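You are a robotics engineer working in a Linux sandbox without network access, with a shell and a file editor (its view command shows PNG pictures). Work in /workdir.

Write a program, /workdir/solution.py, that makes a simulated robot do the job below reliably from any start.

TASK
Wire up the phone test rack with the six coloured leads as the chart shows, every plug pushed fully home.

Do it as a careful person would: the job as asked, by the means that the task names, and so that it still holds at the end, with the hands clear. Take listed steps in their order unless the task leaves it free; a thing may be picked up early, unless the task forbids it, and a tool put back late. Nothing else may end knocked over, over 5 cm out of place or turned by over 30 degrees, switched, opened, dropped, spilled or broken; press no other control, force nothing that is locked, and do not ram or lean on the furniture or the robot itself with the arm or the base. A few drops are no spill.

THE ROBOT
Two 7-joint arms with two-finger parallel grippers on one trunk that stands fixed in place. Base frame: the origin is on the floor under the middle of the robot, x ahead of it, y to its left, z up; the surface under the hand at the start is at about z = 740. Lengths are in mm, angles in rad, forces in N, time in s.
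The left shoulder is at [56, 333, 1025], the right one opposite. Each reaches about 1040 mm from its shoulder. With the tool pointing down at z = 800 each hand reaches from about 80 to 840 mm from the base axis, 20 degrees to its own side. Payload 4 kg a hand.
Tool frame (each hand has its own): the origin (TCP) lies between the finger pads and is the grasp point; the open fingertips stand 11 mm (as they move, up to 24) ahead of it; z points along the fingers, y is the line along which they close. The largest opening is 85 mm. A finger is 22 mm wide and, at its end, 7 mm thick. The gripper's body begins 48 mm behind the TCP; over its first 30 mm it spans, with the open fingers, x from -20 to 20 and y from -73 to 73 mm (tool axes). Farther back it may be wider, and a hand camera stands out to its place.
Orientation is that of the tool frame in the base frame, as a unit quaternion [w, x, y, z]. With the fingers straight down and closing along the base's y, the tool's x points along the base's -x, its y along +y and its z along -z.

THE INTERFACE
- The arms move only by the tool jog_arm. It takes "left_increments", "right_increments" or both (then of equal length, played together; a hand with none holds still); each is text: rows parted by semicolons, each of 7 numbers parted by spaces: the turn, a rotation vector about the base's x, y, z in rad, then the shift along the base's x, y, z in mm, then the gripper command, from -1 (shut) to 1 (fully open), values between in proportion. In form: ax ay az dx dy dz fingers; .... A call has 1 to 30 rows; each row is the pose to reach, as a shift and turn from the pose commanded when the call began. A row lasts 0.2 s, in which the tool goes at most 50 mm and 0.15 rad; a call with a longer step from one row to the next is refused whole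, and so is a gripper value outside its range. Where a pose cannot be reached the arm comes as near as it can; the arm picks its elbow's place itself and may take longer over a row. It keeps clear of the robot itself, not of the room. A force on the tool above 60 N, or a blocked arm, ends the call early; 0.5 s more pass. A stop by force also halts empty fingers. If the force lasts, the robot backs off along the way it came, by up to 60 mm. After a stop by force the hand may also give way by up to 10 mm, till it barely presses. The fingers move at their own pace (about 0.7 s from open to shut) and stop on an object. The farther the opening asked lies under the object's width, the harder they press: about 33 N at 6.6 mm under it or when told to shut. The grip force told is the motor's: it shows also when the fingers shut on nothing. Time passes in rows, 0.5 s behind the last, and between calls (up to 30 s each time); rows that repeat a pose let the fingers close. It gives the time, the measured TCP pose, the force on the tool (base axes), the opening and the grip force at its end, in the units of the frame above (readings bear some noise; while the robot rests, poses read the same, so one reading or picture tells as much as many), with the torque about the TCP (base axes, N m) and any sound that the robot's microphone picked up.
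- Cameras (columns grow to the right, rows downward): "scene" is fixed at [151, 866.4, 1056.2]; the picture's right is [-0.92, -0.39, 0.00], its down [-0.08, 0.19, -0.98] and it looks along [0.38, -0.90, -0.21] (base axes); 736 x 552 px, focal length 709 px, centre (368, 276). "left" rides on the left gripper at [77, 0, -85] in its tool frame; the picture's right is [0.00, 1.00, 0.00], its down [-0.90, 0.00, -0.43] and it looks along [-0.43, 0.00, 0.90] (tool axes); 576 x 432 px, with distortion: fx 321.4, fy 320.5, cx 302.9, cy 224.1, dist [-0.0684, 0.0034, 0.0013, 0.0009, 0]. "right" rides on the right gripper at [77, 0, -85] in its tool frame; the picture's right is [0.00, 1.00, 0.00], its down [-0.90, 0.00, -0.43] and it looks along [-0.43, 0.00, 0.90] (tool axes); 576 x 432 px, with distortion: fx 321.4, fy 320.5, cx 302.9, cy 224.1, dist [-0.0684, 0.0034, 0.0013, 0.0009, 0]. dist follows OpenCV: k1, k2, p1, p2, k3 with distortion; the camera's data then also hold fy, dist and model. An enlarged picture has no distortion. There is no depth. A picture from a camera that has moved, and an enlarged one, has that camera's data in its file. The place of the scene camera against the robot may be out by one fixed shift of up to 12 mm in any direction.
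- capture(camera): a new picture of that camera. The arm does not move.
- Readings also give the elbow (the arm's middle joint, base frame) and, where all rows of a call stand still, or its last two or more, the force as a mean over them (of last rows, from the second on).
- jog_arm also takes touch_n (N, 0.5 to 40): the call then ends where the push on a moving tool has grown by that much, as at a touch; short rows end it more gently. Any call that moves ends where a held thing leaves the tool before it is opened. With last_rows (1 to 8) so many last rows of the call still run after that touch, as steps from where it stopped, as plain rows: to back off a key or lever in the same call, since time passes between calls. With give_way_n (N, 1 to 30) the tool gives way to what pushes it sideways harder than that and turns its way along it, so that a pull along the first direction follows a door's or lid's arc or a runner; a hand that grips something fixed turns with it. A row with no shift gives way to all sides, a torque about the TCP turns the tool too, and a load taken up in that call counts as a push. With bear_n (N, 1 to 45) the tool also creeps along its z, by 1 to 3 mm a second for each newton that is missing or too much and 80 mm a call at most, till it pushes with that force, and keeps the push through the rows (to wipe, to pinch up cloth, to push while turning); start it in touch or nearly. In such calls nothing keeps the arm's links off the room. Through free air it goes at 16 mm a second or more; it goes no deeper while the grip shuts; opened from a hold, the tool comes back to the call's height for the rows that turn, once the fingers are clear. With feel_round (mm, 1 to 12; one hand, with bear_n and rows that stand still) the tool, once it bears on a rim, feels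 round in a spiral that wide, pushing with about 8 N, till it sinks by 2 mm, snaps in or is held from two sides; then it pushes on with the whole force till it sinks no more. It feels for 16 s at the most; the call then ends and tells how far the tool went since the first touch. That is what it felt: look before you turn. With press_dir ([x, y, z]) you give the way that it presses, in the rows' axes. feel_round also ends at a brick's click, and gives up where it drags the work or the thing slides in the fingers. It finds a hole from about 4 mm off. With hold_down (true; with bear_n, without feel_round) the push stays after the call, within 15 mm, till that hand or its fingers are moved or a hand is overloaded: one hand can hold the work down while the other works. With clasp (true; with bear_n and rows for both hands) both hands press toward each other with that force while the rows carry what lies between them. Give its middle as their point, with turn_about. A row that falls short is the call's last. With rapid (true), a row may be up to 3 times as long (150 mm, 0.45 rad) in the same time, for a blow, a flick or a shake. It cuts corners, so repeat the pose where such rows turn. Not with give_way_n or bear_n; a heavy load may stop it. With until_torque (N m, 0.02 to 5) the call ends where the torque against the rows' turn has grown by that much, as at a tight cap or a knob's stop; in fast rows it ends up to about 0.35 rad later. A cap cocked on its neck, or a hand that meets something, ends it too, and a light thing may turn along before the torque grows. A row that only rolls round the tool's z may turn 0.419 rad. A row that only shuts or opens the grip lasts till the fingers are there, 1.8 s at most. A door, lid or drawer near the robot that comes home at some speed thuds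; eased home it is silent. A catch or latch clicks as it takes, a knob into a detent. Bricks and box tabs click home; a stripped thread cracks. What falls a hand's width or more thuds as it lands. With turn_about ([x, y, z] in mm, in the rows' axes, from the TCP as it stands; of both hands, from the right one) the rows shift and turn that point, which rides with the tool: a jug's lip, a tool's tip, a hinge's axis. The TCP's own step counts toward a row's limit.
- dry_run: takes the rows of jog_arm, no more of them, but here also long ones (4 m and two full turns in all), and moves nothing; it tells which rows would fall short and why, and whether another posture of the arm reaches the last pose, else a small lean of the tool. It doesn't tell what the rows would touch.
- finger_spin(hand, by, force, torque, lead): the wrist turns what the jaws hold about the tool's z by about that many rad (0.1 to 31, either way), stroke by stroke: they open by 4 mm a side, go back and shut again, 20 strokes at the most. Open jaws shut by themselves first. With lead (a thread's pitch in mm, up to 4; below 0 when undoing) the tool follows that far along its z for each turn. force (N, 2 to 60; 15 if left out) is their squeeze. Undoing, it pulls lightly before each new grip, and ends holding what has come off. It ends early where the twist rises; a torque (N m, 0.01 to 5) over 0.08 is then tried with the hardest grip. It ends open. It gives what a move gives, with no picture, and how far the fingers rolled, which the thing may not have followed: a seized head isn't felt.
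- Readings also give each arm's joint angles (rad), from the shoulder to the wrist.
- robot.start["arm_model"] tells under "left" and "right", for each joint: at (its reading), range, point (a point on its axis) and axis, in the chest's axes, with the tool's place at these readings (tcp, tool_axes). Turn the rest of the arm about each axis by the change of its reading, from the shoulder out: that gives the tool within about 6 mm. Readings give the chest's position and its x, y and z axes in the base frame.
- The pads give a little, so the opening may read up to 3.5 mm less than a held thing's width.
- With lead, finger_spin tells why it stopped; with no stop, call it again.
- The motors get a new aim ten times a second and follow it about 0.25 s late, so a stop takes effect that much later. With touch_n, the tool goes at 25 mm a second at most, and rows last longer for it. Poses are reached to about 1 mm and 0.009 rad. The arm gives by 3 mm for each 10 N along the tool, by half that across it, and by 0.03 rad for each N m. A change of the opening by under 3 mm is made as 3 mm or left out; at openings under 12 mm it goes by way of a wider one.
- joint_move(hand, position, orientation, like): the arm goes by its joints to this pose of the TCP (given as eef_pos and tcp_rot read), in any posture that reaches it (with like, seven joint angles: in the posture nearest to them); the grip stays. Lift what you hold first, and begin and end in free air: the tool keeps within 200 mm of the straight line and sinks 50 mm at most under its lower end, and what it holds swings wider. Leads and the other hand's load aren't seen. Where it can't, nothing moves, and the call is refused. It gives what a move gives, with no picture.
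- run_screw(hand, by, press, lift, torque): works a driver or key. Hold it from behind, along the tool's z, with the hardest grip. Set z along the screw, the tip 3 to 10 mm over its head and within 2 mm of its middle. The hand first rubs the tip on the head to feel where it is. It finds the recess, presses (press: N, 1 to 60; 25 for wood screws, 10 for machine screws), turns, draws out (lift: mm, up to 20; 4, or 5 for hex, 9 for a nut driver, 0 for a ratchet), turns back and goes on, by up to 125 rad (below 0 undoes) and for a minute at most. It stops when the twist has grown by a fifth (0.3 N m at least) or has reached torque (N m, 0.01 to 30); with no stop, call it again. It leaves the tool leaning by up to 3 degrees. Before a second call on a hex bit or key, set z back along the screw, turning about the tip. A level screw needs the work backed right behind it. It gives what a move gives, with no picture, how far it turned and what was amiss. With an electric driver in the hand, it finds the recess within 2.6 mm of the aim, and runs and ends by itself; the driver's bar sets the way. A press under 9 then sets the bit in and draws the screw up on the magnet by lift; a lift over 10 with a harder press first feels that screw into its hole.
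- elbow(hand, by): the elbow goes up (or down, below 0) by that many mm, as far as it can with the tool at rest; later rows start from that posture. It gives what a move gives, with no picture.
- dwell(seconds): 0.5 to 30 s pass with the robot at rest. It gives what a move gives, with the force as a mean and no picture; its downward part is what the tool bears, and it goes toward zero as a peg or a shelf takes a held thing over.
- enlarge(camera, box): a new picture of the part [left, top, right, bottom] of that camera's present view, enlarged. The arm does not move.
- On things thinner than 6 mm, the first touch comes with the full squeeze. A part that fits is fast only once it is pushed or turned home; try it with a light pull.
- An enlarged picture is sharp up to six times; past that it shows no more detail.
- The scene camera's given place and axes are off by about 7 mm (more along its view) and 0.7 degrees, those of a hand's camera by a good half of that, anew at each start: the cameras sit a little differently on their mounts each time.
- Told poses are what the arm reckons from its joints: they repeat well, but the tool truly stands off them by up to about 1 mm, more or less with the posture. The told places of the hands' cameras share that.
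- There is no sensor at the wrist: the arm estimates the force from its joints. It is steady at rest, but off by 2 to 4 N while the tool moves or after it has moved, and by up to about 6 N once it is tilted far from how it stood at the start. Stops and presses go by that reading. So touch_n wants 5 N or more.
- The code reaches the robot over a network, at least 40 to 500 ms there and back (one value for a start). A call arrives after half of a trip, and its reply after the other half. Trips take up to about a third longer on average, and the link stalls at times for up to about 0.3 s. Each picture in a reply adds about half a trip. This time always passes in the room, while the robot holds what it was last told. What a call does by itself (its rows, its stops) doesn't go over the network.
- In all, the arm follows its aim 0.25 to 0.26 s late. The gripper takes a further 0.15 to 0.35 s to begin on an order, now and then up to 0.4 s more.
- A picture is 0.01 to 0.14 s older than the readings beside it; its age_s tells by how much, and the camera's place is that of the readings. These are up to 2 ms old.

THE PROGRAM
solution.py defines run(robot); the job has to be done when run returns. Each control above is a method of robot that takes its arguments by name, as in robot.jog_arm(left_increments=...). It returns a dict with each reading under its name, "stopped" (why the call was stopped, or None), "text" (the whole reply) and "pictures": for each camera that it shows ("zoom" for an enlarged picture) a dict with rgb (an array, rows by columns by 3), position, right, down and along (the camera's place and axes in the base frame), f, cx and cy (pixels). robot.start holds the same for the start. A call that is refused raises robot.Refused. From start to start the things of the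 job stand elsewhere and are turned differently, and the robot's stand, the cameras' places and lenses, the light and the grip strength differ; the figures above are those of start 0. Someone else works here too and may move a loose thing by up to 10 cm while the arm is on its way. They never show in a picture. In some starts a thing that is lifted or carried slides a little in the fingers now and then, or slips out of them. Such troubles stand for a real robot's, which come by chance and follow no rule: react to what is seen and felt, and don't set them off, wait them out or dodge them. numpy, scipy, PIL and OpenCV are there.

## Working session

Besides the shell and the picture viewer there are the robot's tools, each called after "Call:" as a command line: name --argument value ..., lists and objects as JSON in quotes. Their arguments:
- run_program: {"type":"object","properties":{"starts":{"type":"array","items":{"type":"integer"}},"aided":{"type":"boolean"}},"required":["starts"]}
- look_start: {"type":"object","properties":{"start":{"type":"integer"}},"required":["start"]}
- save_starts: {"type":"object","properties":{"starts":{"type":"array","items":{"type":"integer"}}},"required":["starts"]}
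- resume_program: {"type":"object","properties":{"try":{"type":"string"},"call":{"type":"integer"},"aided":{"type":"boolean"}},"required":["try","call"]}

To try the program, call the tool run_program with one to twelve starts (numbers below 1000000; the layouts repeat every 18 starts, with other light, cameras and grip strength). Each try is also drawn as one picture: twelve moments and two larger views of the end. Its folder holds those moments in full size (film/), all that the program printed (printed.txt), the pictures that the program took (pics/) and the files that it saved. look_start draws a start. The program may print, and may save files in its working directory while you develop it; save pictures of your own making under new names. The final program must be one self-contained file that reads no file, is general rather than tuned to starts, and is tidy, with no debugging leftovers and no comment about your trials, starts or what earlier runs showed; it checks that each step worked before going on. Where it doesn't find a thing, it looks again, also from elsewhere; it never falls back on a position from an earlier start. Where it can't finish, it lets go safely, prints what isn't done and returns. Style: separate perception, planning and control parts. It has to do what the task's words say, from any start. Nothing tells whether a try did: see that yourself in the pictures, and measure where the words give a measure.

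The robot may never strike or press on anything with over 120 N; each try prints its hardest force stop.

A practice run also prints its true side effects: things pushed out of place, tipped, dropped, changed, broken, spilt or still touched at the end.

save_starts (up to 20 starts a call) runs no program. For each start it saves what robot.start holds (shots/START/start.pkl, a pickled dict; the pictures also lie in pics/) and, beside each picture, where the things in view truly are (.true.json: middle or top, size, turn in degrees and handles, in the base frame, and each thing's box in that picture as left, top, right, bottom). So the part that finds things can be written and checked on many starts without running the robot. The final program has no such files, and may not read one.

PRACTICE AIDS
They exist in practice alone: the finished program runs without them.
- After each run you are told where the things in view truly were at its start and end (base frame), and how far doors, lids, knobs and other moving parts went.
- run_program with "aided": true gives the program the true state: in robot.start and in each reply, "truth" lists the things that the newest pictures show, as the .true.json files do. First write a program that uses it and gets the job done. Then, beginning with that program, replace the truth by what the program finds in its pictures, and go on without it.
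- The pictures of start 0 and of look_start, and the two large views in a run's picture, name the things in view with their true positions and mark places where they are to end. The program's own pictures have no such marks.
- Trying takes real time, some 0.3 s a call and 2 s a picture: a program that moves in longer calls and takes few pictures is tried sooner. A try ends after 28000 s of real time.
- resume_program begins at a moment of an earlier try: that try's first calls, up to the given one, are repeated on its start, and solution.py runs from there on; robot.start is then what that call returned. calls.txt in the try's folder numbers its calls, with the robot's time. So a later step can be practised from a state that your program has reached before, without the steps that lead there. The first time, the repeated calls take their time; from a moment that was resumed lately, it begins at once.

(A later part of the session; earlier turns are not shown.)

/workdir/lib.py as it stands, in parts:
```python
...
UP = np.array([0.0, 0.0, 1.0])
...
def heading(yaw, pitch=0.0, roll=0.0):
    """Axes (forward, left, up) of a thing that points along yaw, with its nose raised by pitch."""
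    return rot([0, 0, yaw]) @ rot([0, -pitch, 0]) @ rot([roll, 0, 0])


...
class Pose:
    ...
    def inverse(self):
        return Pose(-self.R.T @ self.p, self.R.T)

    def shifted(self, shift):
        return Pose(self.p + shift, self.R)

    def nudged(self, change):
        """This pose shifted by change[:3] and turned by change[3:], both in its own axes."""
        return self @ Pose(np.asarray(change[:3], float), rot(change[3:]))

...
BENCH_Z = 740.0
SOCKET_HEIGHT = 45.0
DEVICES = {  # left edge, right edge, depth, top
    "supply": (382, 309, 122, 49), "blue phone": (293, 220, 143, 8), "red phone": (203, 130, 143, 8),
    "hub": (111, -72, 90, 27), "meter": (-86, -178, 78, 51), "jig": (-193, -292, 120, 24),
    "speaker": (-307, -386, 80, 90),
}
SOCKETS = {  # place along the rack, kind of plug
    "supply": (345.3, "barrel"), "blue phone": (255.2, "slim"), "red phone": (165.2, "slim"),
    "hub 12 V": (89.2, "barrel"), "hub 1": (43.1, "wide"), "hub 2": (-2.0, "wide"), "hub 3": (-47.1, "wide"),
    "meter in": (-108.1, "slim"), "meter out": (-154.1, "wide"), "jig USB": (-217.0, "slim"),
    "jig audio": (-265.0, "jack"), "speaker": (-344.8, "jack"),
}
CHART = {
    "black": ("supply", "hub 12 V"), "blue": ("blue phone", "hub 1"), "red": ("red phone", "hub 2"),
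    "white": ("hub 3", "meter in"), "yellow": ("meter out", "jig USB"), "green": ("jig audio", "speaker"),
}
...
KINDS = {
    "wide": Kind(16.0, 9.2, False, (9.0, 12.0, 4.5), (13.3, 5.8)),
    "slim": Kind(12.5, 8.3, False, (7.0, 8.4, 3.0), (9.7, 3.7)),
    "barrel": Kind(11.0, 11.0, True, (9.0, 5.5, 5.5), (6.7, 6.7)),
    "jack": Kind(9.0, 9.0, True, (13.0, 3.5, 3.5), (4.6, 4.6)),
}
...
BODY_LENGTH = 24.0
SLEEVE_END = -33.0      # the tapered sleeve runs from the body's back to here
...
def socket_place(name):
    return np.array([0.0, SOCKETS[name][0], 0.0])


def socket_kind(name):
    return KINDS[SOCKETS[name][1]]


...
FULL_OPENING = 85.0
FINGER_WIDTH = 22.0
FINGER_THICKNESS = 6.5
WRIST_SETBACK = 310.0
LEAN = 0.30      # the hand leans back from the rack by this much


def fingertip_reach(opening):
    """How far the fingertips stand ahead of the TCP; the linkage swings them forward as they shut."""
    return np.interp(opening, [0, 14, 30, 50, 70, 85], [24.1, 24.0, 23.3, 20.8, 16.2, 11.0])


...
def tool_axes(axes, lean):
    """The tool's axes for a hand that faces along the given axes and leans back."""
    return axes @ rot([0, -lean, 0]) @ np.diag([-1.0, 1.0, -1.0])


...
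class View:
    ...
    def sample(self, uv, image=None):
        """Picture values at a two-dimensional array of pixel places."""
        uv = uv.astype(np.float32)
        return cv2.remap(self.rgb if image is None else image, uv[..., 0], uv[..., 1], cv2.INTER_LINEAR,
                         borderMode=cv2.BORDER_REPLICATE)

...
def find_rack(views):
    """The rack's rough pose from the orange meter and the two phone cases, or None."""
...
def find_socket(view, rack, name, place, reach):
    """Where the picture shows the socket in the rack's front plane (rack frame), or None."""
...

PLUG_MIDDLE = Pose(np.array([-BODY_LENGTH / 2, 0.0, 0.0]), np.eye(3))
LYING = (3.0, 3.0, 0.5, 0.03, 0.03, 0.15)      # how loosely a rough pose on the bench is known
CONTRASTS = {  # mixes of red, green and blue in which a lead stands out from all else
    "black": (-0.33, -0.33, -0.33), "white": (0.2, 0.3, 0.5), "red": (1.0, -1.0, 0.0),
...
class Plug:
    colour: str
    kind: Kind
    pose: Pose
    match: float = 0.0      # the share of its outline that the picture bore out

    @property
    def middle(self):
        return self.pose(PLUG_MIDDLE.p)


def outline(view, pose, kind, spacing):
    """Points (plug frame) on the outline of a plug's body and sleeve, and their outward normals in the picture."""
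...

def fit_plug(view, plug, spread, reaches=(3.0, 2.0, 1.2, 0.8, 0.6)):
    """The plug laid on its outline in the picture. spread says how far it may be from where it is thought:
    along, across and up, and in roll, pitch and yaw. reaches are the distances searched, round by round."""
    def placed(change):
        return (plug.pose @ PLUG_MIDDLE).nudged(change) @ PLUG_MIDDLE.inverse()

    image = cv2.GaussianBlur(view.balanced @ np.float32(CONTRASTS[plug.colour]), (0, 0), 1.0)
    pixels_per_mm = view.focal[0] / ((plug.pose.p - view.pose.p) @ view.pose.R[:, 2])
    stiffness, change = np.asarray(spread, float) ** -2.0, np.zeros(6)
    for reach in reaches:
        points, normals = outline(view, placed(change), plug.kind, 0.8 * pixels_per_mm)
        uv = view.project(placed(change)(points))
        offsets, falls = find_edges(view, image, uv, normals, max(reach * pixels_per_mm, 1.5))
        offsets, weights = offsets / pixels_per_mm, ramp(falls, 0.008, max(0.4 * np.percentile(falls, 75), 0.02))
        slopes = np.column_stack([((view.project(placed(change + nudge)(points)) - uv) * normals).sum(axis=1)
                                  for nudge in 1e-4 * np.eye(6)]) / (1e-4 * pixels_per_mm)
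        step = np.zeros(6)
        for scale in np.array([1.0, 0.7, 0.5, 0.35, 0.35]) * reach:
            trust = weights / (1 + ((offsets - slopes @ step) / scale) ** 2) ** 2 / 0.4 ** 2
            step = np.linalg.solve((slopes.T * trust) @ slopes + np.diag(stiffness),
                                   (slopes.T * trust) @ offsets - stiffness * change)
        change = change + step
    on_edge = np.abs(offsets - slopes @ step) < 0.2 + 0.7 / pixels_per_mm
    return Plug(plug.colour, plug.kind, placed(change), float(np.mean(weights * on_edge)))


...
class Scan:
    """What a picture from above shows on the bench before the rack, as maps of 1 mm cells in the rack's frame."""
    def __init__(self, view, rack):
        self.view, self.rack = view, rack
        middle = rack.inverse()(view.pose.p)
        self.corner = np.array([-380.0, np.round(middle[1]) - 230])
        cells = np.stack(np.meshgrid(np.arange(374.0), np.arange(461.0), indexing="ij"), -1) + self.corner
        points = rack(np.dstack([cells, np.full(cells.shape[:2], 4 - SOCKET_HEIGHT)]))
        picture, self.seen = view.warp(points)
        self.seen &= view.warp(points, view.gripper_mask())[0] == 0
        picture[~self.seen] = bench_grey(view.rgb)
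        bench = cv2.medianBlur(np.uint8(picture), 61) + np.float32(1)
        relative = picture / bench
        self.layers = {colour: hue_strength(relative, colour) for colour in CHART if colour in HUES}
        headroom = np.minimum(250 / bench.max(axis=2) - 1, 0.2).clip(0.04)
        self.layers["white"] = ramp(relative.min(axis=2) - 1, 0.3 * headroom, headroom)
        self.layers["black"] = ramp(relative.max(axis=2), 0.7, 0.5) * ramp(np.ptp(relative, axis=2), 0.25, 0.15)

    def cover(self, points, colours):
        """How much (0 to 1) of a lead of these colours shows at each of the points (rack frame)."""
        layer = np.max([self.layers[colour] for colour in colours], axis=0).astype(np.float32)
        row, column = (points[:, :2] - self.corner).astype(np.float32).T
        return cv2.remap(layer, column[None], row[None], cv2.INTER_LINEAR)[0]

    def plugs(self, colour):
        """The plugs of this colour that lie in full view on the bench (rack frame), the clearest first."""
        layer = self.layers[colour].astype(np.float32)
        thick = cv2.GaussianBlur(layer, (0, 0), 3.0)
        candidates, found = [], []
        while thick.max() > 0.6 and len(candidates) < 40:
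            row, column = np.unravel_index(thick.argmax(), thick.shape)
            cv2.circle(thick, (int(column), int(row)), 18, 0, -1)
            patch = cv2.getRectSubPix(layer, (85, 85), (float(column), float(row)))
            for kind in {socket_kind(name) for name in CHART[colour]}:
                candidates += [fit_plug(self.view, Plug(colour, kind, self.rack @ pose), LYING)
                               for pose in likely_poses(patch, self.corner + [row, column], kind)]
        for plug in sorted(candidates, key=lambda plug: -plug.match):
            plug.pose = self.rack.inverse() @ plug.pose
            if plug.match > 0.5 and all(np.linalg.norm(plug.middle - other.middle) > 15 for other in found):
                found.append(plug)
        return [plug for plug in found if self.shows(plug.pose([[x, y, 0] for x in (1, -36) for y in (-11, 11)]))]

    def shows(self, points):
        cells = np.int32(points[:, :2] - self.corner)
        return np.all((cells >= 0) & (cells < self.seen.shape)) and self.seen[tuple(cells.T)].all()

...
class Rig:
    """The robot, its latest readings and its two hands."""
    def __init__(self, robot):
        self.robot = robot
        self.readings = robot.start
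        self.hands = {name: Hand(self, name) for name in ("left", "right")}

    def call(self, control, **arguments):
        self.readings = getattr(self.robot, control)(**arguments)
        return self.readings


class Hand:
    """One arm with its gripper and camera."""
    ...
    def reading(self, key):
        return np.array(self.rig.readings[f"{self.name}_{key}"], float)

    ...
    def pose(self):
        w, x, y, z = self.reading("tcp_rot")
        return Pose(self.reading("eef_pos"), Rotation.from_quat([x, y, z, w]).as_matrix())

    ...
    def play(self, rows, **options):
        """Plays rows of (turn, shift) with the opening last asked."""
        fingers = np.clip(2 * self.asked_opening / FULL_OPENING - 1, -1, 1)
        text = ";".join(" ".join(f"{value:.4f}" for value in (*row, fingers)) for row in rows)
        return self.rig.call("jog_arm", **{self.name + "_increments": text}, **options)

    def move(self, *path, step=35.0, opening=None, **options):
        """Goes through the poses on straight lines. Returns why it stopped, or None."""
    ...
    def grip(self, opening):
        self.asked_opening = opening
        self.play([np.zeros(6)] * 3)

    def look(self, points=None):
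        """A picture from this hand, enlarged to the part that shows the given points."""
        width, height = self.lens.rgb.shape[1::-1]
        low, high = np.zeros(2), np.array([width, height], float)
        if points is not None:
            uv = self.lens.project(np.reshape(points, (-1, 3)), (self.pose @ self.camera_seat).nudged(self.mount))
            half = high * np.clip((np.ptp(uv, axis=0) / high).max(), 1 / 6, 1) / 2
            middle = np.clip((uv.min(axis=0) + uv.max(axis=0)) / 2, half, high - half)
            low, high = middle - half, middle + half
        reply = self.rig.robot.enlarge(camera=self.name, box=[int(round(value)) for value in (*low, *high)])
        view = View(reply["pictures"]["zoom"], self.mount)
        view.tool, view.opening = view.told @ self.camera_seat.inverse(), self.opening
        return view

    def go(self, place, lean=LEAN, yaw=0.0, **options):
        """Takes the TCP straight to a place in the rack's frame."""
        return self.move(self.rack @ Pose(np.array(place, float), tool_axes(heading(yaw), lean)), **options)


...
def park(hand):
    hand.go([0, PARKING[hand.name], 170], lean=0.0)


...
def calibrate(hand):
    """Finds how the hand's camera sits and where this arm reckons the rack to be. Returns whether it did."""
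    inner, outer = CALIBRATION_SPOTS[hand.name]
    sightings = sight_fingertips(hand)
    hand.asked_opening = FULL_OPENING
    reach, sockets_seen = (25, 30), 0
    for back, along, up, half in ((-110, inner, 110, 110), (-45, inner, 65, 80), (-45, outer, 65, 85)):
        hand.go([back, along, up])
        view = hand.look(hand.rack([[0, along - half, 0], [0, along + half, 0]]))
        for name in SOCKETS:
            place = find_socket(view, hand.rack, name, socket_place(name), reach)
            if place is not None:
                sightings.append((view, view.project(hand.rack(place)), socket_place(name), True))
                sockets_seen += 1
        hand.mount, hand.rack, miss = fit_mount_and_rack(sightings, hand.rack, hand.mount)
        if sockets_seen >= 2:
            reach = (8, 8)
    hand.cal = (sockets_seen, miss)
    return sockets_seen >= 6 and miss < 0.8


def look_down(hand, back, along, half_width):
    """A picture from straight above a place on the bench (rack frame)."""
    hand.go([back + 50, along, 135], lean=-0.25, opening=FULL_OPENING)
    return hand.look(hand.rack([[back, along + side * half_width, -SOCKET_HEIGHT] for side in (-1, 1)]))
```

View /workdir/v/a.png

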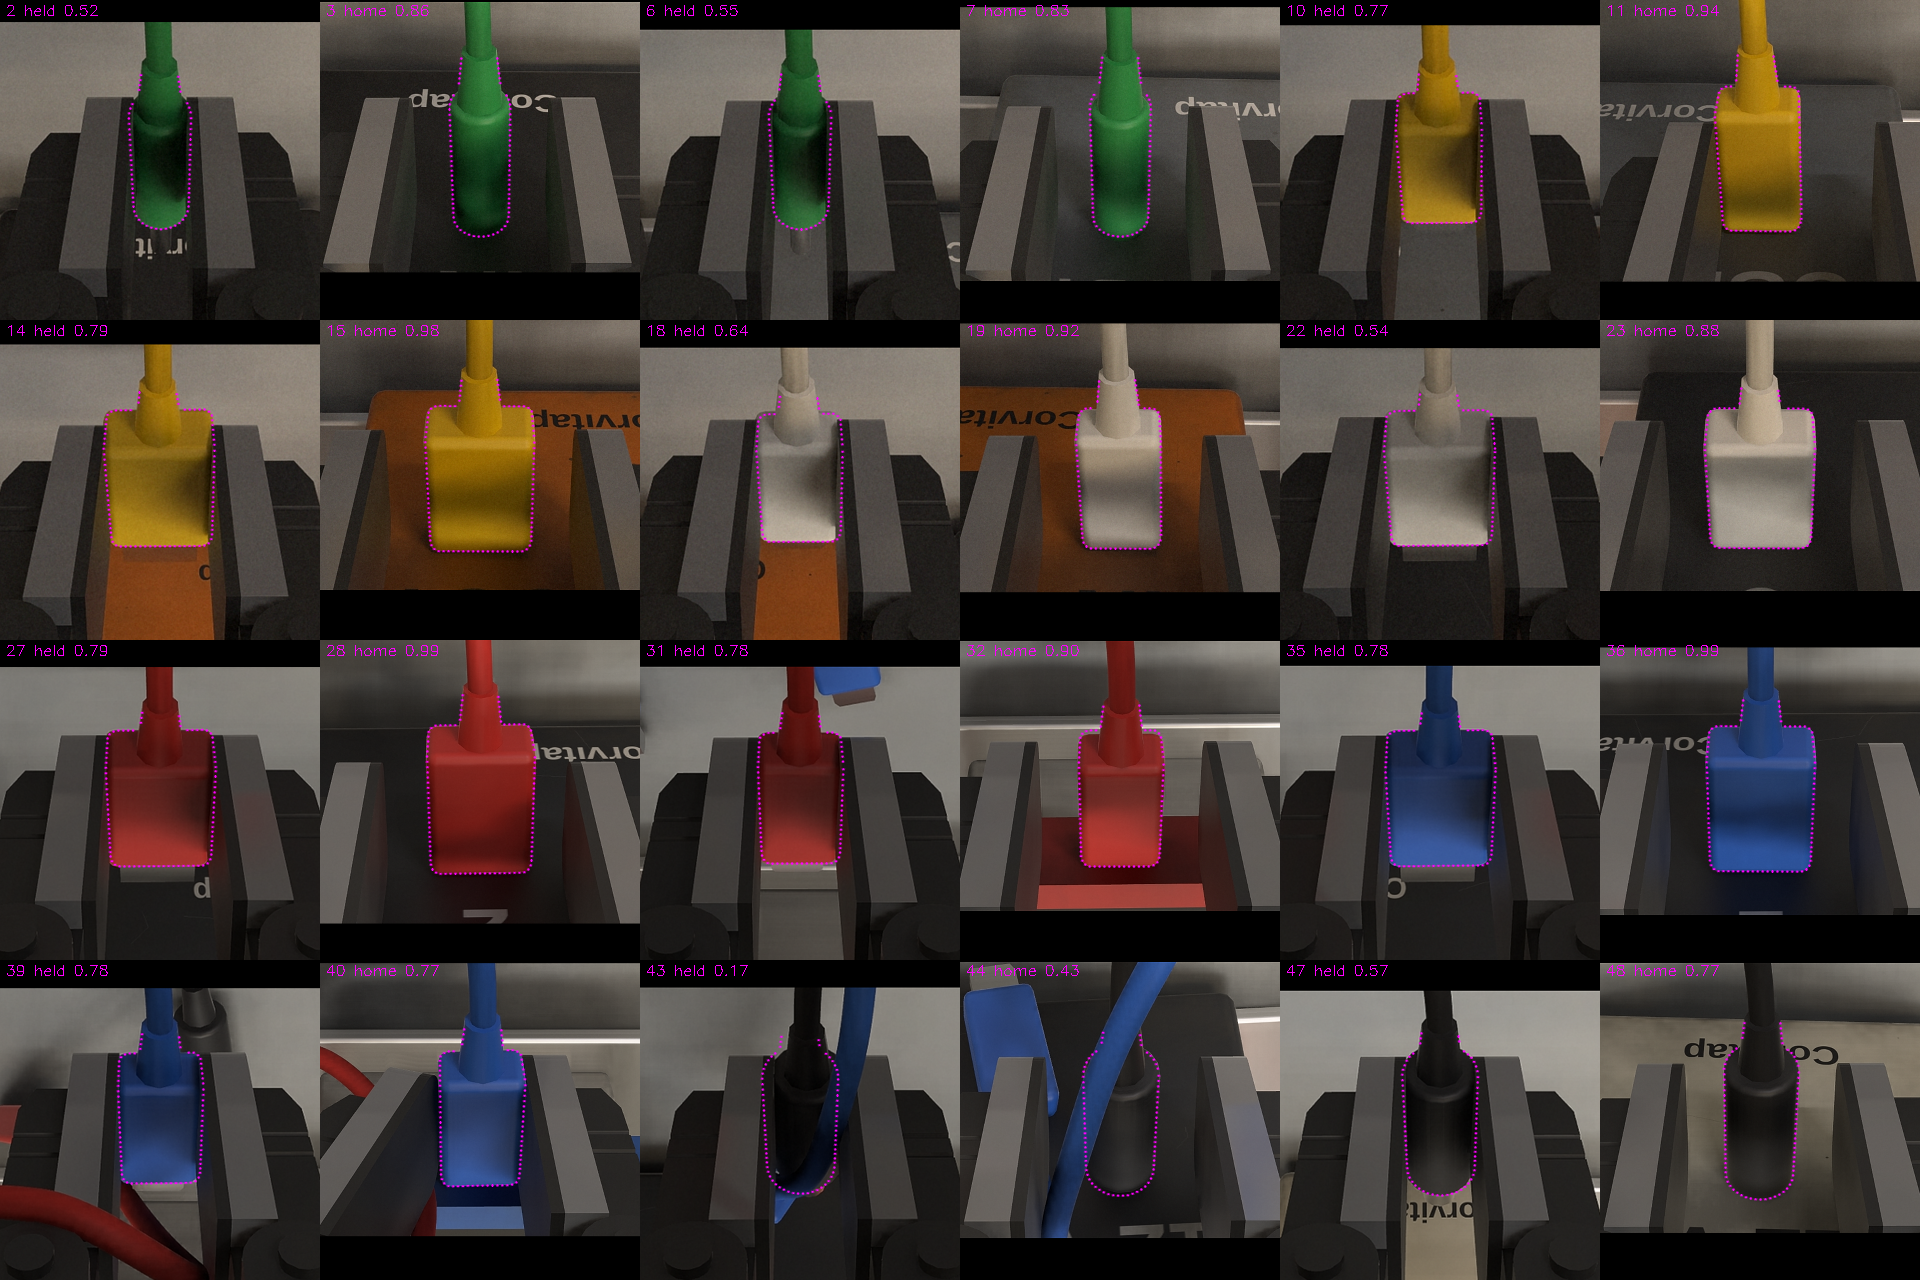

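```bash
cd /workdir && cat > build.py <<'E'
import glob,sys,re
src=''.join(open(f).read() for f in sorted(glob.glob('/workdir/src/*.py')))
clean=''.join(l for l in src.splitlines(True) if '#dbg' not in l)
open('/workdir/lib.py','w').write(clean)
if len(sys.argv)>1:
    out=src+'\n\n'+''.join(open(f).read() for f in sys.argv[1:])
else: out=clean
open('/workdir/solution.py','w').write(out)
E
python - <<'E'
s=open('/workdir/src/b_model.py').read()
s=s.replace('''def socket_kind(name):
''','''def socket_colour(name):
    return next(colour for colour, ends in CHART.items() if name in ends)


def socket_kind(name):
''')
s=s.replace('''LEAN = 0.30      # the hand leans back from the rack by this much
''','''LEAN = 0.30      # the hand leans back from the rack by this much
SHOULDERS = {"left": (56.0, 333.0, 1025.0), "right": (56.0, -333.0, 1025.0)}
''')
s+='''

def gripper_points(opening):
    """Points on the gripper's outside, from the fingertips to the wrist, with the camera."""
    tip, gap = fingertip_reach(opening), opening / 2
    sections = np.array([(tip, 11, gap + 7), (tip - 22, 11, gap + 7), (tip - 25, 11, gap + 16), (tip - 38, 19, gap + 24),
                         (-48, 20, 52 + gap / 2), (-78, 20, 52 + gap / 2), (-90, 42, 48), (-200, 48, 48)])[::-1]
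    points = [[sx * np.interp(z, *sections[:, :2].T), sy * np.interp(z, *sections[:, ::2].T), z]
              for z in np.r_[np.arange(tip, -90, -5.0), np.arange(-90, -200, -12.0)]
              for sx in (-1, 0, 1) for sy in (-1, -0.5, 0.5, 1)]
    return np.array(points + [[x, y, z] for x in (50, 100) for y in (-25, 25) for z in (-70, -115)])
'''
open('/workdir/src/b_model.py','w').write(s)

s=open('/workdir/src/e_leads.py').read()
s=s.replace('''    match: float = 0.0      # the share of its outline that the picture bore out
''','''    match: float = 0.0      # the share of its outline that the picture bore out
    crowded: bool = False   # whether a loose lead lies where the fingertips would land
''')
s=s.replace('''def fit_plug(view, plug, spread, reaches=(3.0, 2.0, 1.2, 0.8, 0.6)):
    """The plug laid on its outline in the picture. spread says how far it may be from where it is thought:
    along, across and up, and in roll, pitch and yaw. reaches are the distances searched, round by round."""
''','''def fit_plug(view, plug, spread, gripped=False):
    """The plug laid on its outline in the picture. spread says how far it may be from where it is thought:
    along, across and up, and in roll, pitch and yaw. The pads hide the flanks of a gripped plug."""
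''')
s=s.replace('''    for reach in reaches:
        points, normals = outline(view, placed(change), plug.kind, 0.8 * pixels_per_mm)
''','''    for reach in (3.0, 2.0, 1.2, 0.8, 0.6):
        points, normals = outline(view, placed(change), plug.kind, 0.8 * pixels_per_mm)
        if gripped:
            free = (np.abs(points[:, 1]) < plug.kind.width / 2 - 0.7) | (points[:, 0] > -2.0)
            points, normals = points[free], normals[free]
''')
s=s.replace('''LYING = (3.0, 3.0, 0.5, 0.03, 0.03, 0.15)      # how loosely a rough pose on the bench is known
''','''LYING = (3.0, 3.0, 0.5, 0.03, 0.03, 0.15)      # how loosely a plug's pose is known on the bench,
GRIPPED = (1.5, 0.4, 1.0, 0.03, 0.06, 0.02)    # in the fingers
SEATED = (3.0, 1.0, 0.4, 0.03, 0.03, 0.04)     # and in a socket
''')
a=s.index("    def cover(self"); b=s.index("    def plugs(self")
s=s[:a]+'''    def cords(self, colours, besides):
        """The map of the leads of these colours, without one plug and the first of its cord."""
        total = np.zeros(self.seen.shape, np.float32)
        for colour in colours:
            layer = self.layers[colour].astype(np.float32)
            if colour == besides.colour:
                half = besides.kind.width / 2 + 3
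                own = besides.pose([[x, side * y, z] for x, y in ((16, half), (-26, half), (-70, 12)) for side in (-1, 1)
                                    for z in (-4, 5)])
                cv2.fillConvexPoly(layer, cv2.convexHull(np.int32(self.cells(own)[:, ::-1])), 0.0)
            total = np.maximum(total, layer)
        return cv2.morphologyEx(total, cv2.MORPH_OPEN, np.ones((2, 2)))

    def cells(self, points):
        """Where in the maps points show (rack frame), also those that stand above the bench."""
        rays = points - self.eye
        return self.eye[:2] + rays[..., :2] * (MAP_LEVEL - self.eye[2]) / rays[..., 2:] - self.corner

    def cover(self, layer, points):
        """For each set of points (rack frame), the share that a map covers."""
        return self.view.sample(self.cells(points)[..., ::-1], layer).mean(axis=-1)

'''+s[b:]
s=s.replace('''        self.view, self.rack = view, rack
        middle = rack.inverse()(view.pose.p)
        self.corner = np.array([-380.0, np.round(middle[1]) - 230])
''','''        self.view, self.rack, self.eye = view, rack, rack.inverse()(view.pose.p)
        self.corner = np.array([-380.0, np.round(self.eye[1]) - 230])
''').replace("4 - SOCKET_HEIGHT)]))","MAP_LEVEL)]))")
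s=s.replace("PLUG_MIDDLE = ","MAP_LEVEL = 4.0 - SOCKET_HEIGHT\nPLUG_MIDDLE = ",1)
s=s.replace('''        return [plug for plug in found if self.shows(plug.pose([[x, y, 0] for x in (1, -36) for y in (-11, 11)]))]

    def shows(self, points):
        cells = np.int32(points[:, :2] - self.corner)
''','''        return [plug for plug in found if self.shows(plug)]

    def shows(self, plug):
        cells = np.int32(self.cells(plug.pose([[x, y, 0] for x in (1, -36) for y in (-11, 11)])))
''')
s+='''

def find_seated(view, rack, name):
    """The plug that belongs in this socket as the picture shows it there, relative to its home, or None."""
    colour, kind = socket_colour(name), socket_kind(name)
    home = rack @ Pose(socket_place(name), np.eye(3))
    plug = max((fit_plug(view, Plug(colour, kind, home.shifted(-gap * rack.R[:, 0])), SEATED) for gap in (0, 3, 6, 9)),
               key=lambda plug: plug.match)
    keep(view, "seated", plug)  #dbg
    plug.pose = home.inverse() @ plug.pose
    say(" seated", name, round(plug.match, 2), desc(plug.pose))  #dbg
    return plug if plug.match > 0.55 and np.abs(plug.pose.p[1:]).max() < 2.5 else None
'''
open('/workdir/src/e_leads.py','w').write(s)
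E
cat > src/m_planning.py <<'E'


# ======================================================================================
# Planning (all in the rack's frame)
# ======================================================================================

HAND_FOR = {"black": "left", "blue": "left", "red": "left", "white": "right", "yellow": "right", "green": "right"}
GRIP_POINT = -13.5      # where along a plug the fingertips' middle goes
JAW_SLACK = 5.0         # how much wider than a plug the fingers come down
TIP_CLEARANCE = 0.8
PUSH_SAG = 0.05         # the hand loses this much of its lean under a firm push


def grasp_for(plug, lean, turned=False):
    """The tool's pose for taking a plug off the bench; turned, the hand faces the plug's cord."""
    axes = tool_axes(heading(plug.pose.yaw + np.pi * turned), lean)
    tip = plug.pose([GRIP_POINT, 0, 0])
    lifted = max(0.0, tip[2] + SOCKET_HEIGHT - plug.kind.height / 2 - 1.5)
    tip[2] = TIP_CLEARANCE + FINGER_WIDTH / 2 * abs(np.sin(lean)) + lifted - SOCKET_HEIGHT
    return Pose(tip - fingertip_reach(plug.kind.width) * axes[:, 2], axes)


def obstacles(plugged):
    """Boxes (low and high corner) that the gripper must not meet: the devices and the plugs in them."""
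    boxes = [((0, right, -SOCKET_HEIGHT), (depth, left, top)) for left, right, depth, top in DEVICES.values()]
    boxes.append(((-3, -420, -SOCKET_HEIGHT), (200, 420, 6 - SOCKET_HEIGHT)))
    for name in plugged:
        along, half = SOCKETS[name][0], socket_kind(name).width / 2
        boxes += [((-BODY_LENGTH, along - half, -6), (0, along + half, 6)), ((SLEEVE_END - 10, along - 4, -6), (0, along + 4, 4))]
    return np.array(boxes, float)


def room(points, boxes):
    """For each set of points, the least distance to any of the boxes."""
    points = points[..., None, :]
    gaps = np.maximum(np.maximum(boxes[:, 0] - points, points - boxes[:, 1]), 0)
    return np.linalg.norm(gaps, axis=-1).min(axis=(-1, -2))


def within_reach(hand, tool):
    """Whether the arm takes this pose at ease: the wrist neither too near the shoulder nor twisted too far."""
    wrist = (hand.rack @ tool)([0, 0, -WRIST_SETBACK])
    facing = np.arctan2(-tool.R[0, 1], tool.R[1, 1])
    return 255 < np.linalg.norm(wrist - SHOULDERS[hand.name]) < 700 and abs(facing) < 1.75


def tail_of(name):
    return np.array([SLEEVE_END, SOCKETS[name][0]])


def hanging_colours(plugged):
    return {socket_colour(name) for name in plugged}


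def block(xs, ys, zs):
    return np.stack(np.meshgrid(xs, ys, zs, indexing="ij"), -1).reshape(-1, 3).astype(float)


def landing_points(kind):
    """Where, beside a plug on the bench (its frame), a cord would get under the fingertips."""
    beside = kind.width / 2 + np.arange(2.0, JAW_SLACK / 2 + FINGER_THICKNESS + 1, 1.5)
    return block(np.arange(-26, -4, 2), np.r_[-beside, beside], [2 - kind.height / 2])


def shaft_points(kind):
    """The space above a plug (its frame) in which a hanging cord would get between the fingers."""
    half = (kind.width + JAW_SLACK) / 2 + FINGER_THICKNESS
    return block(np.arange(-34, 9, 3), np.linspace(-half, half, 11), [8, 25, 42])


@dataclass
class Approach:
    """How to take a plug: come down at an offset from it, so as to push hanging cords aside on the way to it."""
    lean: float
    turned: bool
    offset: np.ndarray
    direct: bool        # whether the plug can go into its socket from this grasp


def plan_approach(hand, scan, plug, socket, plugged, level=False):
    """The best way to take a plug, or None. level asks for flat fingertips, to grip above a cord on the bench."""
    boxes, points = obstacles(plugged), gripper_points(plug.kind.width + JAW_SLACK)
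    offsets = block(np.arange(-48, 49, 4), np.arange(-48, 49, 4), [0])
    cords = scan.cords(hanging_colours(plugged), besides=plug)
    costs = 3000 * scan.cover(cords, plug.pose(shaft_points(plug.kind)) + offsets[:, None]) + np.linalg.norm(offsets, axis=1)
    offsets = offsets[np.argsort(costs)[:120]]
    direct = [] if level or abs(plug.pose.yaw) > 1.0 else [(lean, False, True) for lean in (LEAN, 0.22, 0.38, 0.15)]
    for lean, turned, is_direct in direct + [(lean, turned, False) for lean in (0.0, 0.15, -0.15, 0.3, -0.3, 0.45, -0.45, 0.6)
                                             for turned in (False, True)]:
        grasp = grasp_for(plug, lean, turned)
        if not within_reach(hand, grasp) or room(grasp(points), boxes) < 3:
            continue
        if is_direct:
            home = Plug(plug.colour, plug.kind, Pose(socket_place(socket), np.eye(3)))
            pushing = grasp_for(home, lean - PUSH_SAG)
            if room(pushing(gripper_points(plug.kind.width)), boxes[:len(DEVICES)]) < 0.5:
                continue
        for offset in offsets:
            path = [offset * share + UP * 12 for share in (0.33, 0.67, 1)] + [offset + UP * height for height in (25, 40, 55)]
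            if within_reach(hand, grasp.shifted(offset)) and room(grasp(points) + np.array(path)[:, None], boxes).min() > 3:
                return Approach(lean, turned, offset, is_direct)
    return None


def lane_conflict(socket, middles):
    """How badly a plug in this socket would overhang plugs with their middles at these places."""
    aside = np.abs(middles[..., 1] - SOCKETS[socket][0])
    return 20.0 * ((aside < 30) & (middles[..., 0] > -75)) + 2.0 * ((aside < 35) & (middles[..., 0] > -140))


def plan_rest(hand, scan, plug, grasp, socket, plugged, avoid):
    """A pose on the bench, clear of cords and easy to take from, in which to lay down a plug that the tool holds
    as in grasp. It keeps away from the places in avoid."""
    boxes, points = obstacles(plugged), gripper_points(plug.kind.width + 12)
    facing = np.arctan2(-grasp.R[0, 1], grasp.R[1, 1])
    yaw = plug.pose.yaw + np.clip(facing - plug.pose.yaw, -1.5, 1.5) - facing
    middles = block(np.arange(-190, -49, 7), plug.middle[1] + np.arange(-112, 113, 7), [plug.kind.height / 2 - SOCKET_HEIGHT])
    lying = Pose(np.zeros(3), heading(yaw)) @ PLUG_MIDDLE.inverse()
    wanted = block(np.arange(-38, 18, 3), np.arange(-21, 22, 3), [0, 20])
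    costs = 3000 * scan.cover(scan.cords(CHART, besides=plug) + ~scan.seen * np.float32(0.1), lying(wanted) + middles[:, None])
    costs += np.linalg.norm(middles - plug.middle, axis=1) + 0.5 * np.maximum(-130 - middles[:, 0], 0)
    costs += sum(2 * lane_conflict(name, middles) for name in SOCKETS if name != socket)
    costs += sum(200 * (np.linalg.norm(middles[:, :2] - place[:2], axis=1) < 20) for place in avoid)
    for name in set(CHART[plug.colour]) & set(plugged):
        costs += 1000 * (np.linalg.norm(middles[:, :2] - tail_of(name), axis=1) > 260)
    for middle in middles[np.argsort(costs)[:150]]:
        rest = Plug(plug.colour, plug.kind, lying.shifted(middle))
        tools = [rest.pose @ plug.pose.inverse() @ grasp] + [grasp_for(rest, 0.22)] * int(abs(yaw) < 1)
        if all(within_reach(hand, tool) and room(tool(points), boxes) > 6 for tool in tools):
            return rest.pose
    return None


def pairings(loose, plugged):
    """Each loose plug with the open socket that it belongs in. Where both ends are alike, left goes to left."""
    for colour, ends in CHART.items():
        for kind in dict.fromkeys(socket_kind(name) for name in ends):
            sockets = [name for name in ends if name not in plugged and socket_kind(name) == kind]
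            plugs = sorted((plug for plug in loose if plug.colour == colour and plug.kind == kind), key=lambda plug: -plug.match)
            yield from zip(sorted(plugs[:len(sockets)], key=lambda plug: -plug.middle[1]), sockets)


def next_step(loose, plugged, setbacks):
    """The plug and socket to do next, or None: from right to left, unless that would bury another plug."""
    pairs = list(pairings(loose, plugged))

    def cost(pair):
        plug, socket = pair
        buried = sum(lane_conflict(socket, other.middle) for other, _ in pairs if other is not plug)
        order = 0.6 * (len(CHART) - list(CHART).index(plug.colour)) + 0.1 * (socket == CHART[plug.colour][0])
        return order + buried + 8 * plug.crowded + 1.5 * setbacks[socket]

    return min((pair for pair in pairs if setbacks[pair[1]] < MOST_SETBACKS), key=cost, default=None)
E
sed -i 's/^PUSH_SAG = .*/&\nMOST_SETBACKS = 10      # tries at one socket before it is given up/' src/m_planning.py
python - <<'E'
s=open('/workdir/src/p_control.py').read()
s=s.replace('''        self.readings = robot.start
''','''        self.readings = robot.start
        self.snapped = False
''').replace('''(**arguments)
        return self.readings
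''','''(**arguments)
        self.snapped |= "snap" in str(self.readings.get("heard"))
        if self.readings.get("heard") or (self.readings["stopped"] and "as was asked" not in self.readings["stopped"]): say("  !", self.readings.get("heard"), str(self.readings["stopped"])[:150])  #dbg
        return self.readings
''')
s=s.replace('''        view.tool, view.opening = view.told @ self.camera_seat.inverse(), self.opening
''','''        view.tool, view.opening = view.told @ self.camera_seat.inverse(), self.opening
        view.hand = self  #dbg
''')
s=s.replace("    hand.cal = (sockets_seen, miss)\n",'    say(hand.name, "calibrated", len(sightings), round(miss, 2), hand.rack.p, hand.mount[:3])  #dbg\n')
s=s.replace('''    hand.go([back + 50, along, 135], lean=-0.25, opening=FULL_OPENING)
    return hand.look(hand.rack([[back, along + side * half_width, -SOCKET_HEIGHT] for side in (-1, 1)]))
''','''    hand.go([back + 54, along, 135], lean=-0.25, opening=FULL_OPENING)
    return hand.look(hand.rack([[back, along + side * half_width, -SOCKET_HEIGHT] for side in (-1, 1)]))


CARRY_HEIGHT = 85.0     # of a carried plug above the bench: clear of the cords that hang from the rack


def surroundings(pose):
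    """Points that frame a plug of this pose for a close picture."""
    return pose([[x, y, 0] for x in (-42, 16) for y in (-24, 24)])


def rise(hand):
    """Lifts the hand straight up till the fingertips are clear of all cords."""
    tip = hand.pose([0, 0, fingertip_reach(hand.opening)])
    hand.move(hand.pose.shifted(UP * max(0.0, BENCH_Z + CARRY_HEIGHT - tip[2])), step=20)


def look_closely(hand, plug, approach):
    """Hovers over a plug on the bench and measures it. Returns it, or None if it isn't there."""
    hover = hand.rack @ grasp_for(plug, approach.lean, approach.turned).shifted(approach.offset + UP * 62)
    hand.move(hover.shifted(UP * 45), hover, opening=45.0)
    view, thought = hand.look(surroundings(hand.rack @ plug.pose)), hand.rack @ plug.pose
    seen = max((fit_plug(view, Plug(plug.colour, socket_kind(name), thought), LYING) for name in CHART[plug.colour]),
               key=lambda plug: plug.match)
    keep(view, "near", seen)  #dbg
    say(" near", round(seen.match, 2), desc(thought.inverse() @ seen.pose))  #dbg
    seen.pose = hand.rack.inverse() @ seen.pose
    return seen if seen.match > 0.4 else None


def take(hand, plug, approach):
    """Comes down on a plug and shuts the fingers. Returns the plug's pose in the tool's frame and how far above
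    the planned height the fingertips landed."""
    grasp = hand.rack @ grasp_for(plug, approach.lean, approach.turned)
    over, offset = grasp.shifted(UP * (plug.kind.height + 2)), hand.rack.R @ approach.offset
    hand.grip(plug.kind.width + JAW_SLACK)
    hand.move(over.shifted(offset), over, step=12)
    hand.move(over)
    hand.move(grasp, step=4, touch_n=6)
    hand.grip(0.0)
    held = hand.pose.inverse() @ hand.rack @ plug.pose
    square = grasp.inverse() @ hand.rack @ Pose(plug.pose.p, heading(plug.pose.yaw, plug.pose.pitch))
    say(" take", hand.opening, hand.pose.p - grasp.p, hand.reading("ft_force"), hand.reading("joint angles"), hand.reading("elbow") - hand.rack.p)  #dbg
    return Pose(held.p * [1, 0, 1], square.R), hand.pose.p[2] - grasp.p[2]


def holds(hand, kind):
    return abs(hand.opening - kind.width) < 1.5


def withdraw(hand, approach):
    """Lifts the hand from the bench the way it came."""
    low = hand.pose.shifted(UP * 10)
    if approach.offset.any():
        hand.move(low, low.shifted(hand.rack.R @ approach.offset), step=12)
    rise(hand)


def lay_down(hand, held, kind, rest, lift):
    """Carries a held plug to a pose on the bench, lift above it, and lets it go."""
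    goal = (hand.rack @ rest @ held.inverse()).shifted(UP * 1.0)
    start = hand.pose
    hand.move(Pose(np.r_[start.p[:2], max(start.p[2], goal.p[2] + lift)], start.R), goal.shifted(UP * lift), step=15)
    hand.move(goal.shifted(UP * 8), step=15)
    hand.move(goal, step=4, touch_n=6)
    hand.grip(kind.width + 10)
    rise(hand)


def present(hand, held, name):
    """Brings a held plug before its socket and measures both in one picture. Returns the plug's pose in the
    tool's frame and the socket's pose, or None if the plug is gone from the fingers or has slid too far."""
    colour, kind, place = socket_colour(name), socket_kind(name), socket_place(name)
    before = hand.rack @ Pose(place + [-36, 0, 0], np.eye(3)) @ held.inverse()
    above = before.shifted(UP * (CARRY_HEIGHT - SOCKET_HEIGHT))
    for goal in (above, before):
        if hand.move(goal, step=20) or not holds(hand, kind):
            return None
    thought = hand.pose @ held
    view = hand.look(np.vstack([surroundings(thought), hand.rack(place + [0, 0, 10])]))
    seen = fit_plug(view, Plug(colour, kind, thought), GRIPPED, gripped=True)
    keep(view, "held", seen)  #dbg
    found = find_socket(view, hand.rack, name, place, (3, 3))
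    say(" held", round(seen.match, 2), desc(thought.inverse() @ seen.pose), hand.opening, "socket", None if found is None else found - place)  #dbg
    if seen.match > 0.45:
        held = view.tool.inverse() @ seen.pose
    return held, hand.rack @ Pose(place if found is None else found, np.eye(3))


def bear(hand, force, **options):
    hand.play([np.zeros(6)] * 4, bear_n=force, press_dir=hand.rack.R[:, 0].tolist(), **options)


def push_home(hand):
    """Pushes harder step by step till the plug snaps in, then takes the load off. Returns whether it snapped."""
    for force in (15, 22, 30, 38, 45):
        if hand.rig.snapped:
            break
        bear(hand, force)
        say("  push", force, hand.rig.snapped, hand.rack.inverse()(hand.pose([0, 0, 24])), round(float(np.arcsin(hand.pose.R[0, 2])), 3), hand.reading("ft_force"))  #dbg
    bear(hand, 3)
    say("  eased", hand.rack.inverse()(hand.pose([0, 0, 24])), round(float(np.arcsin(hand.pose.R[0, 2])), 3), hand.reading("ft_force"))  #dbg
    return hand.rig.snapped


def insert(hand, held, socket, kind):
    """Sets a held plug into its socket and pushes it home. Returns whether its nose went in."""
    def tool_at(gap):
        return socket.nudged([-gap, 0, 0, 0, 0, 0]) @ held.inverse()

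    def entered():
        return (socket.inverse() @ hand.pose @ held).p[0] + kind.nose[0]

    hand.rig.snapped = False
    hand.move(tool_at(kind.nose[0] + 6), step=12)
    hand.move(tool_at(kind.nose[0] + 3))
    say("  before", desc(socket.inverse() @ hand.pose @ held))  #dbg
    hand.move(tool_at(0.0), step=2, touch_n=8)
    say("  touch", desc(socket.inverse() @ hand.pose @ held), round(entered(), 1))  #dbg
    if entered() < 2.5:
        bear(hand, 14)
        say("  bear", desc(socket.inverse() @ hand.pose @ held), round(entered(), 1))  #dbg
    if entered() < 2.5 and not hand.rig.snapped:
        bear(hand, 14, feel_round=4)
        say("  feel", desc(socket.inverse() @ hand.pose @ held), round(entered(), 1))  #dbg
    if entered() < 2.5 and not hand.rig.snapped:
        return False
    push_home(hand)
    return True


def let_go(hand, kind):
    hand.grip(kind.width + 12)
    hand.move(hand.pose.shifted(-2 * hand.rack.R[:, 0] + UP * 20), step=10)
    rise(hand)


def push_from_behind(hand, name, seated):
    """Takes a plug that stands in its socket by the sleeve and pushes on the back of its body."""
    axes = tool_axes(np.eye(3), LEAN)
    tip = socket_place(name) + seated.pose.p + [-BODY_LENGTH - FINGER_WIDTH / 2 - 1, 0, -7]
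    grasp = hand.rack @ Pose(tip - fingertip_reach(6.0) * axes[:, 2], axes)
    hand.move(grasp.shifted(UP * 90), grasp.shifted(UP * 20), opening=16.0)
    hand.move(grasp, step=4, touch_n=8)
    hand.grip(0.0)
    hand.rig.snapped = False
    push_home(hand)
    let_go(hand, socket_kind(name))
''')
open('/workdir/src/p_control.py','w').write(s)
E
cat > src/r_job.py <<'E'


# ======================================================================================
# The job
# ======================================================================================

SURVEY_SPOTS = {"left": (70, 270), "right": (-90, -290)}
SEARCH_SPOTS = {"left": (170, 20, 320, -110, 450), "right": (-190, -40, -340, 100, -450)}
CHECK_GROUPS = (("supply",), ("blue phone", "red phone"), ("hub 12 V", "hub 1", "hub 2"),
                ("hub 3", "meter in"), ("meter out", "jig USB"), ("jig audio", "speaker"))
HOME_GAP = 1.3      # a plug whose body shows farther than this from the device's face isn't home


class Job:
    """Keeps track of the leads and works through the chart."""

    def __init__(self, robot):
        self.rig = Rig(robot)
        self.hand = None
        self.loose = []
        self.plugged = set()
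        self.setbacks = dict.fromkeys(SOCKETS, 0)
        self.bad_places = {name: [] for name in SOCKETS}

    def use(self, name):
        """Makes this hand the working one; the other waits out of the way."""
        if self.hand is not None and self.hand.name != name:
            park(self.hand)
        self.hand = self.rig.hands[name]
        return self.hand

    def prepare(self):
        """Finds the rack and calibrates both hands against it. Returns whether it did."""
        hands = self.rig.hands
        rack = find_rack([hand.lens for hand in hands.values()])
        if rack is None:
            return False
        for hand in hands.values():
            hand.rack = rack
            park(hand)
        for name in ("left", "right"):
            if not any(calibrate(self.use(name)) for _ in range(3)):
                return False
            for along in SURVEY_SPOTS[name]:
                self.scan(-115, along, 200)
        return True

    def scan(self, back, along, half_width=170):
        """Looks down on a place and notes the loose plugs that show there."""
        scan = Scan(look_down(self.hand, back, along, half_width), self.hand.rack)
        keep(scan.view, "survey")  #dbg
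        self.loose = [plug for plug in self.loose if not scan.shows(plug)]
        lying = set(CHART) - hanging_colours(self.plugged)
        for colour in {socket_colour(name) for name in SOCKETS if name not in self.plugged}:
            for plug in scan.plugs(colour):
                cords = scan.cords(lying - {colour}, besides=plug)
                plug.crowded = bool(scan.cover(cords, plug.pose(landing_points(plug.kind))[None])[0] > 0.04)
                self.loose = [other for other in self.loose if np.linalg.norm(other.middle - plug.middle) > 12] + [plug]
        return scan

    def choose(self):
        """The next plug, its socket and a scan from straight above it, or None."""
        for looks in range(5):
            step = next_step(self.loose, self.plugged, self.setbacks)
            if step is None:
                return None
            plug, socket = step
            self.use(HAND_FOR[plug.colour])
            scan = self.scan(min(plug.middle[0], -60), plug.middle[1])
            steps = [next_step(self.loose, self.plugged, self.setbacks)] if looks < 2 else pairings(self.loose, self.plugged)
            for step in filter(None, steps):
                if step[0].colour == plug.colour and np.linalg.norm(step[0].middle - plug.middle) < 30 and scan.shows(step[0]):
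                    return *step, scan
        return None

    def search(self):
        """Looks all over the bench for the plugs of open sockets. Returns whether there is one to work on."""
        for name in {HAND_FOR[socket_colour(name)] for name in self.open_sockets()}:
            self.use(name)
            for back in (-90, -200):
                for along in SEARCH_SPOTS[name]:
                    self.scan(back, along)
                    if next_step(self.loose, self.plugged, self.setbacks):
                        return True
        return False

    def open_sockets(self):
        return [name for name in SOCKETS if name not in self.plugged and self.setbacks[name] < MOST_SETBACKS]

    def work_on(self, plug, socket, scan):
        """One try at getting a plug into its socket, or else to a better place on the bench."""
        hand, kind = self.hand, plug.kind
        say(plug.colour, socket, round(plug.match, 2), plug.crowded, desc(plug.pose), self.rig.readings["time_s"])  #dbg
        approach = plan_approach(hand, scan, plug, socket, self.plugged)
        say(" ", approach)  #dbg
        if approach is None:
            return
        seen = look_closely(hand, plug, approach)
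        if seen is None or seen.kind != kind:
            rise(hand)
            return
        held, landed = take(hand, seen, approach)
        if landed > 1.8 or not holds(hand, kind):
            self.bad_places[socket].append(seen.middle)
            approach.direct = False
        if hand.opening < 6:
            hand.grip(kind.width + JAW_SLACK)
            withdraw(hand, approach)
            return
        if not approach.direct:
            self.put_aside(scan, seen, held, socket, 14.0)
            return
        withdraw(hand, approach)
        presented = present(hand, held, socket)
        if presented and insert(hand, *presented, kind):
            let_go(hand, kind)
            self.loose.remove(plug)
            if self.rig.snapped:
                self.plugged.add(socket)
            else:
                self.check([socket])
        else:
            hand.move(hand.pose.shifted(-15 * hand.rack.R[:, 0]), step=10)
            rise(hand)
            if hand.opening > 6:
                self.put_aside(scan, seen, held, socket, CARRY_HEIGHT)

    def put_aside(self, scan, plug, held, socket, lift):
        """Lays the held plug down where it is easy to take; plug tells how it lay."""
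        grasp = plug.pose @ held.inverse()
        rest = plan_rest(self.hand, scan, plug, grasp, socket, self.plugged, self.bad_places[socket]) or plug.pose
        say(" aside", desc(rest))  #dbg
        lay_down(self.hand, held, plug.kind, rest, lift)
        self.loose = [other for other in self.loose if np.linalg.norm(other.middle - plug.middle) > 12]
        self.loose.append(Plug(plug.colour, plug.kind, rest))

    def check(self, names):
        """Looks at neighbouring sockets from above, pushes home what stands out, and notes which are plugged."""
        hand = self.use(HAND_FOR[socket_colour(names[0])])
        places = [SOCKETS[name][0] for name in names]
        for pushes_left in (2, 1, 0):
            view = look_down(hand, -45, np.mean(places), np.ptp(places) * 0.6 + 45)
            seated = {name: find_seated(view, hand.rack, name) for name in names}
            standing = {name: plug for name, plug in seated.items() if plug and plug.pose.p[0] < -HOME_GAP}
            if not standing or not pushes_left:
                break
            for name, plug in standing.items():
                push_from_behind(hand, name, plug)
        self.plugged -= set(names)
        self.plugged |= {name for name, plug in seated.items() if plug and name not in standing}

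    def wire(self):
        """Works till a last look at all sockets finds every plug home, or nothing more can be done."""
        checked = False
        for _ in range(80):
            step = self.choose()
            if step:
                self.work_on(*step)
                self.setbacks[step[1]] += step[1] not in self.plugged
                checked = False
            elif not checked:
                for names in CHECK_GROUPS:
                    self.check(names)
                checked = True
            elif not self.search():
                return


def run(robot):
    job = Job(robot)
    try:
        if job.prepare():
            job.wire()
        else:
            print("The rack could not be located.")
    except robot.Refused as refusal:
        print("A move was refused:", refusal)
    for hand in job.rig.hands.values():
        if hand.rack is not None:
            hand.grip(max(hand.asked_opening, 30.0))
            rise(hand)
            park(hand)
    missing = [f"{socket_colour(name)} lead in {name}" for name in SOCKETS if name not in job.plugged]
    print("Not done: " + ", ".join(missing) if missing else "All twelve plugs are home.")
E
cat > dev.py <<'E'
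import pickle
np.set_printoptions(suppress=True,precision=2,linewidth=200,legacy='1.25')
OUT=open('dbg.txt','w'); LOG=[]
def say(*a): print(*a,file=OUT,flush=True)
def keep(v,kind,p=None):
    h=v.hand; LOG.append(dict(hand=h.name,kind=kind,pic=v.picture,mount=h.mount,w=v.opening,rack=(h.rack.p,h.rack.R),plug=p and (p.colour,[k for k in KINDS if KINDS[k]==p.kind][0],p.pose.p,p.pose.R,p.match)))
    say('  #',len(LOG)-1,kind)
def desc(P): return f"{P.p.round(1)} rpy {np.degrees(Rotation.from_matrix(P.R).as_euler('xyz')).round(1)}"
_run=run
def run(robot):
    try: _run(robot)
    finally: pickle.dump(LOG,open('log.pkl','wb'))
E
python build.py dev.py && python -c "import lib"
```

```text
(no output)
```

Call:
run_program --starts '[0]'

```text
start 0: the program crashed; ended at 80 s after 55 calls; force stops 0; side effects: none; picture: runs/011_start0/film.png
truly, at the start (base frame, mm): black lead middle [426.0, 354.0, 742.0]; black barrel plug middle [527.0, 396.0, 745.0], turned -81.0 degrees; black barrel plug middle [535.0, 345.0, 745.0], turned -81.0 degrees; blue lead middle [410.0, 207.0, 742.0]; blue slim plug middle [504.0, 259.0, 744.0], turned -75.0 degrees; blue wide plug middle [519.0, 209.0, 744.0], turned -75.0 degrees; red lead middle [368.0, 120.0, 742.0]; red slim plug middle [470.0, 154.0, 744.0], turned -86.0 degrees; red wide plug middle [475.0, 102.0, 744.0], turned -86.0 degrees; white lead middle [379.0, 4.0, 742.0]; white wide plug middle [472.0, 60.0, 744.0], turned -71.0 degrees; white slim plug middle [487.0, 11.0, 744.0], turned -75.0 degrees; yellow lead middle [388.0, -67.0, 742.0]; yellow wide plug middle [493.0, -38.0, 744.0], turned -87.0 degrees; yellow slim plug middle [493.0, -89.0, 744.0], turned -89.0 degrees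; green lead middle [362.0, -200.0, 742.0]
truly, at the end (base frame, mm): black lead middle [426.0, 354.0, 742.0]; black barrel plug middle [527.0, 396.0, 745.0], turned -81.0 degrees; black barrel plug middle [535.0, 345.0, 745.0], turned -81.0 degrees; blue lead middle [410.0, 207.0, 742.0]; blue slim plug middle [504.0, 259.0, 744.0], turned -75.0 degrees; blue wide plug middle [519.0, 209.0, 744.0], turned -75.0 degrees; red lead middle [368.0, 120.0, 742.0]; red slim plug middle [470.0, 154.0, 744.0], turned -86.0 degrees; red wide plug middle [475.0, 102.0, 744.0], turned -86.0 degrees; white lead middle [379.0, 4.0, 742.0]; white wide plug middle [472.0, 60.0, 744.0], turned -71.0 degrees; white slim plug middle [487.0, 11.0, 744.0], turned -75.0 degrees; yellow lead middle [388.0, -67.0, 742.0]; yellow wide plug middle [493.0, -38.0, 744.0], turned -87.0 degrees; yellow slim plug middle [493.0, -89.0, 744.0], turned -89.0 degrees; green lead middle [432.0, -260.0, 753.0]
Traceback (most recent call last):
  File "solution.py", line 1245, in run
    try: _run(robot)
         ~~~~^^^^^^^
  File "solution.py", line 1221, in run
    job.wire()
    ~~~~~~~~^^
  File "solution.py", line 1206, in wire
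    self.work_on(*step)
    ~~~~~~~~~~~~^^^^^^^
  File "solution.py", line 1165, in work_on
    self.loose.remove(plug)
    ~~~~~~~~~~~~~~~~~^^^^^^
  File "<string>", line 15, in __eq__
  File "<string>", line 12, in __eq__
ValueError: The truth value of an array with more than one element is ambiguous. Use a.any() or a.all()
```

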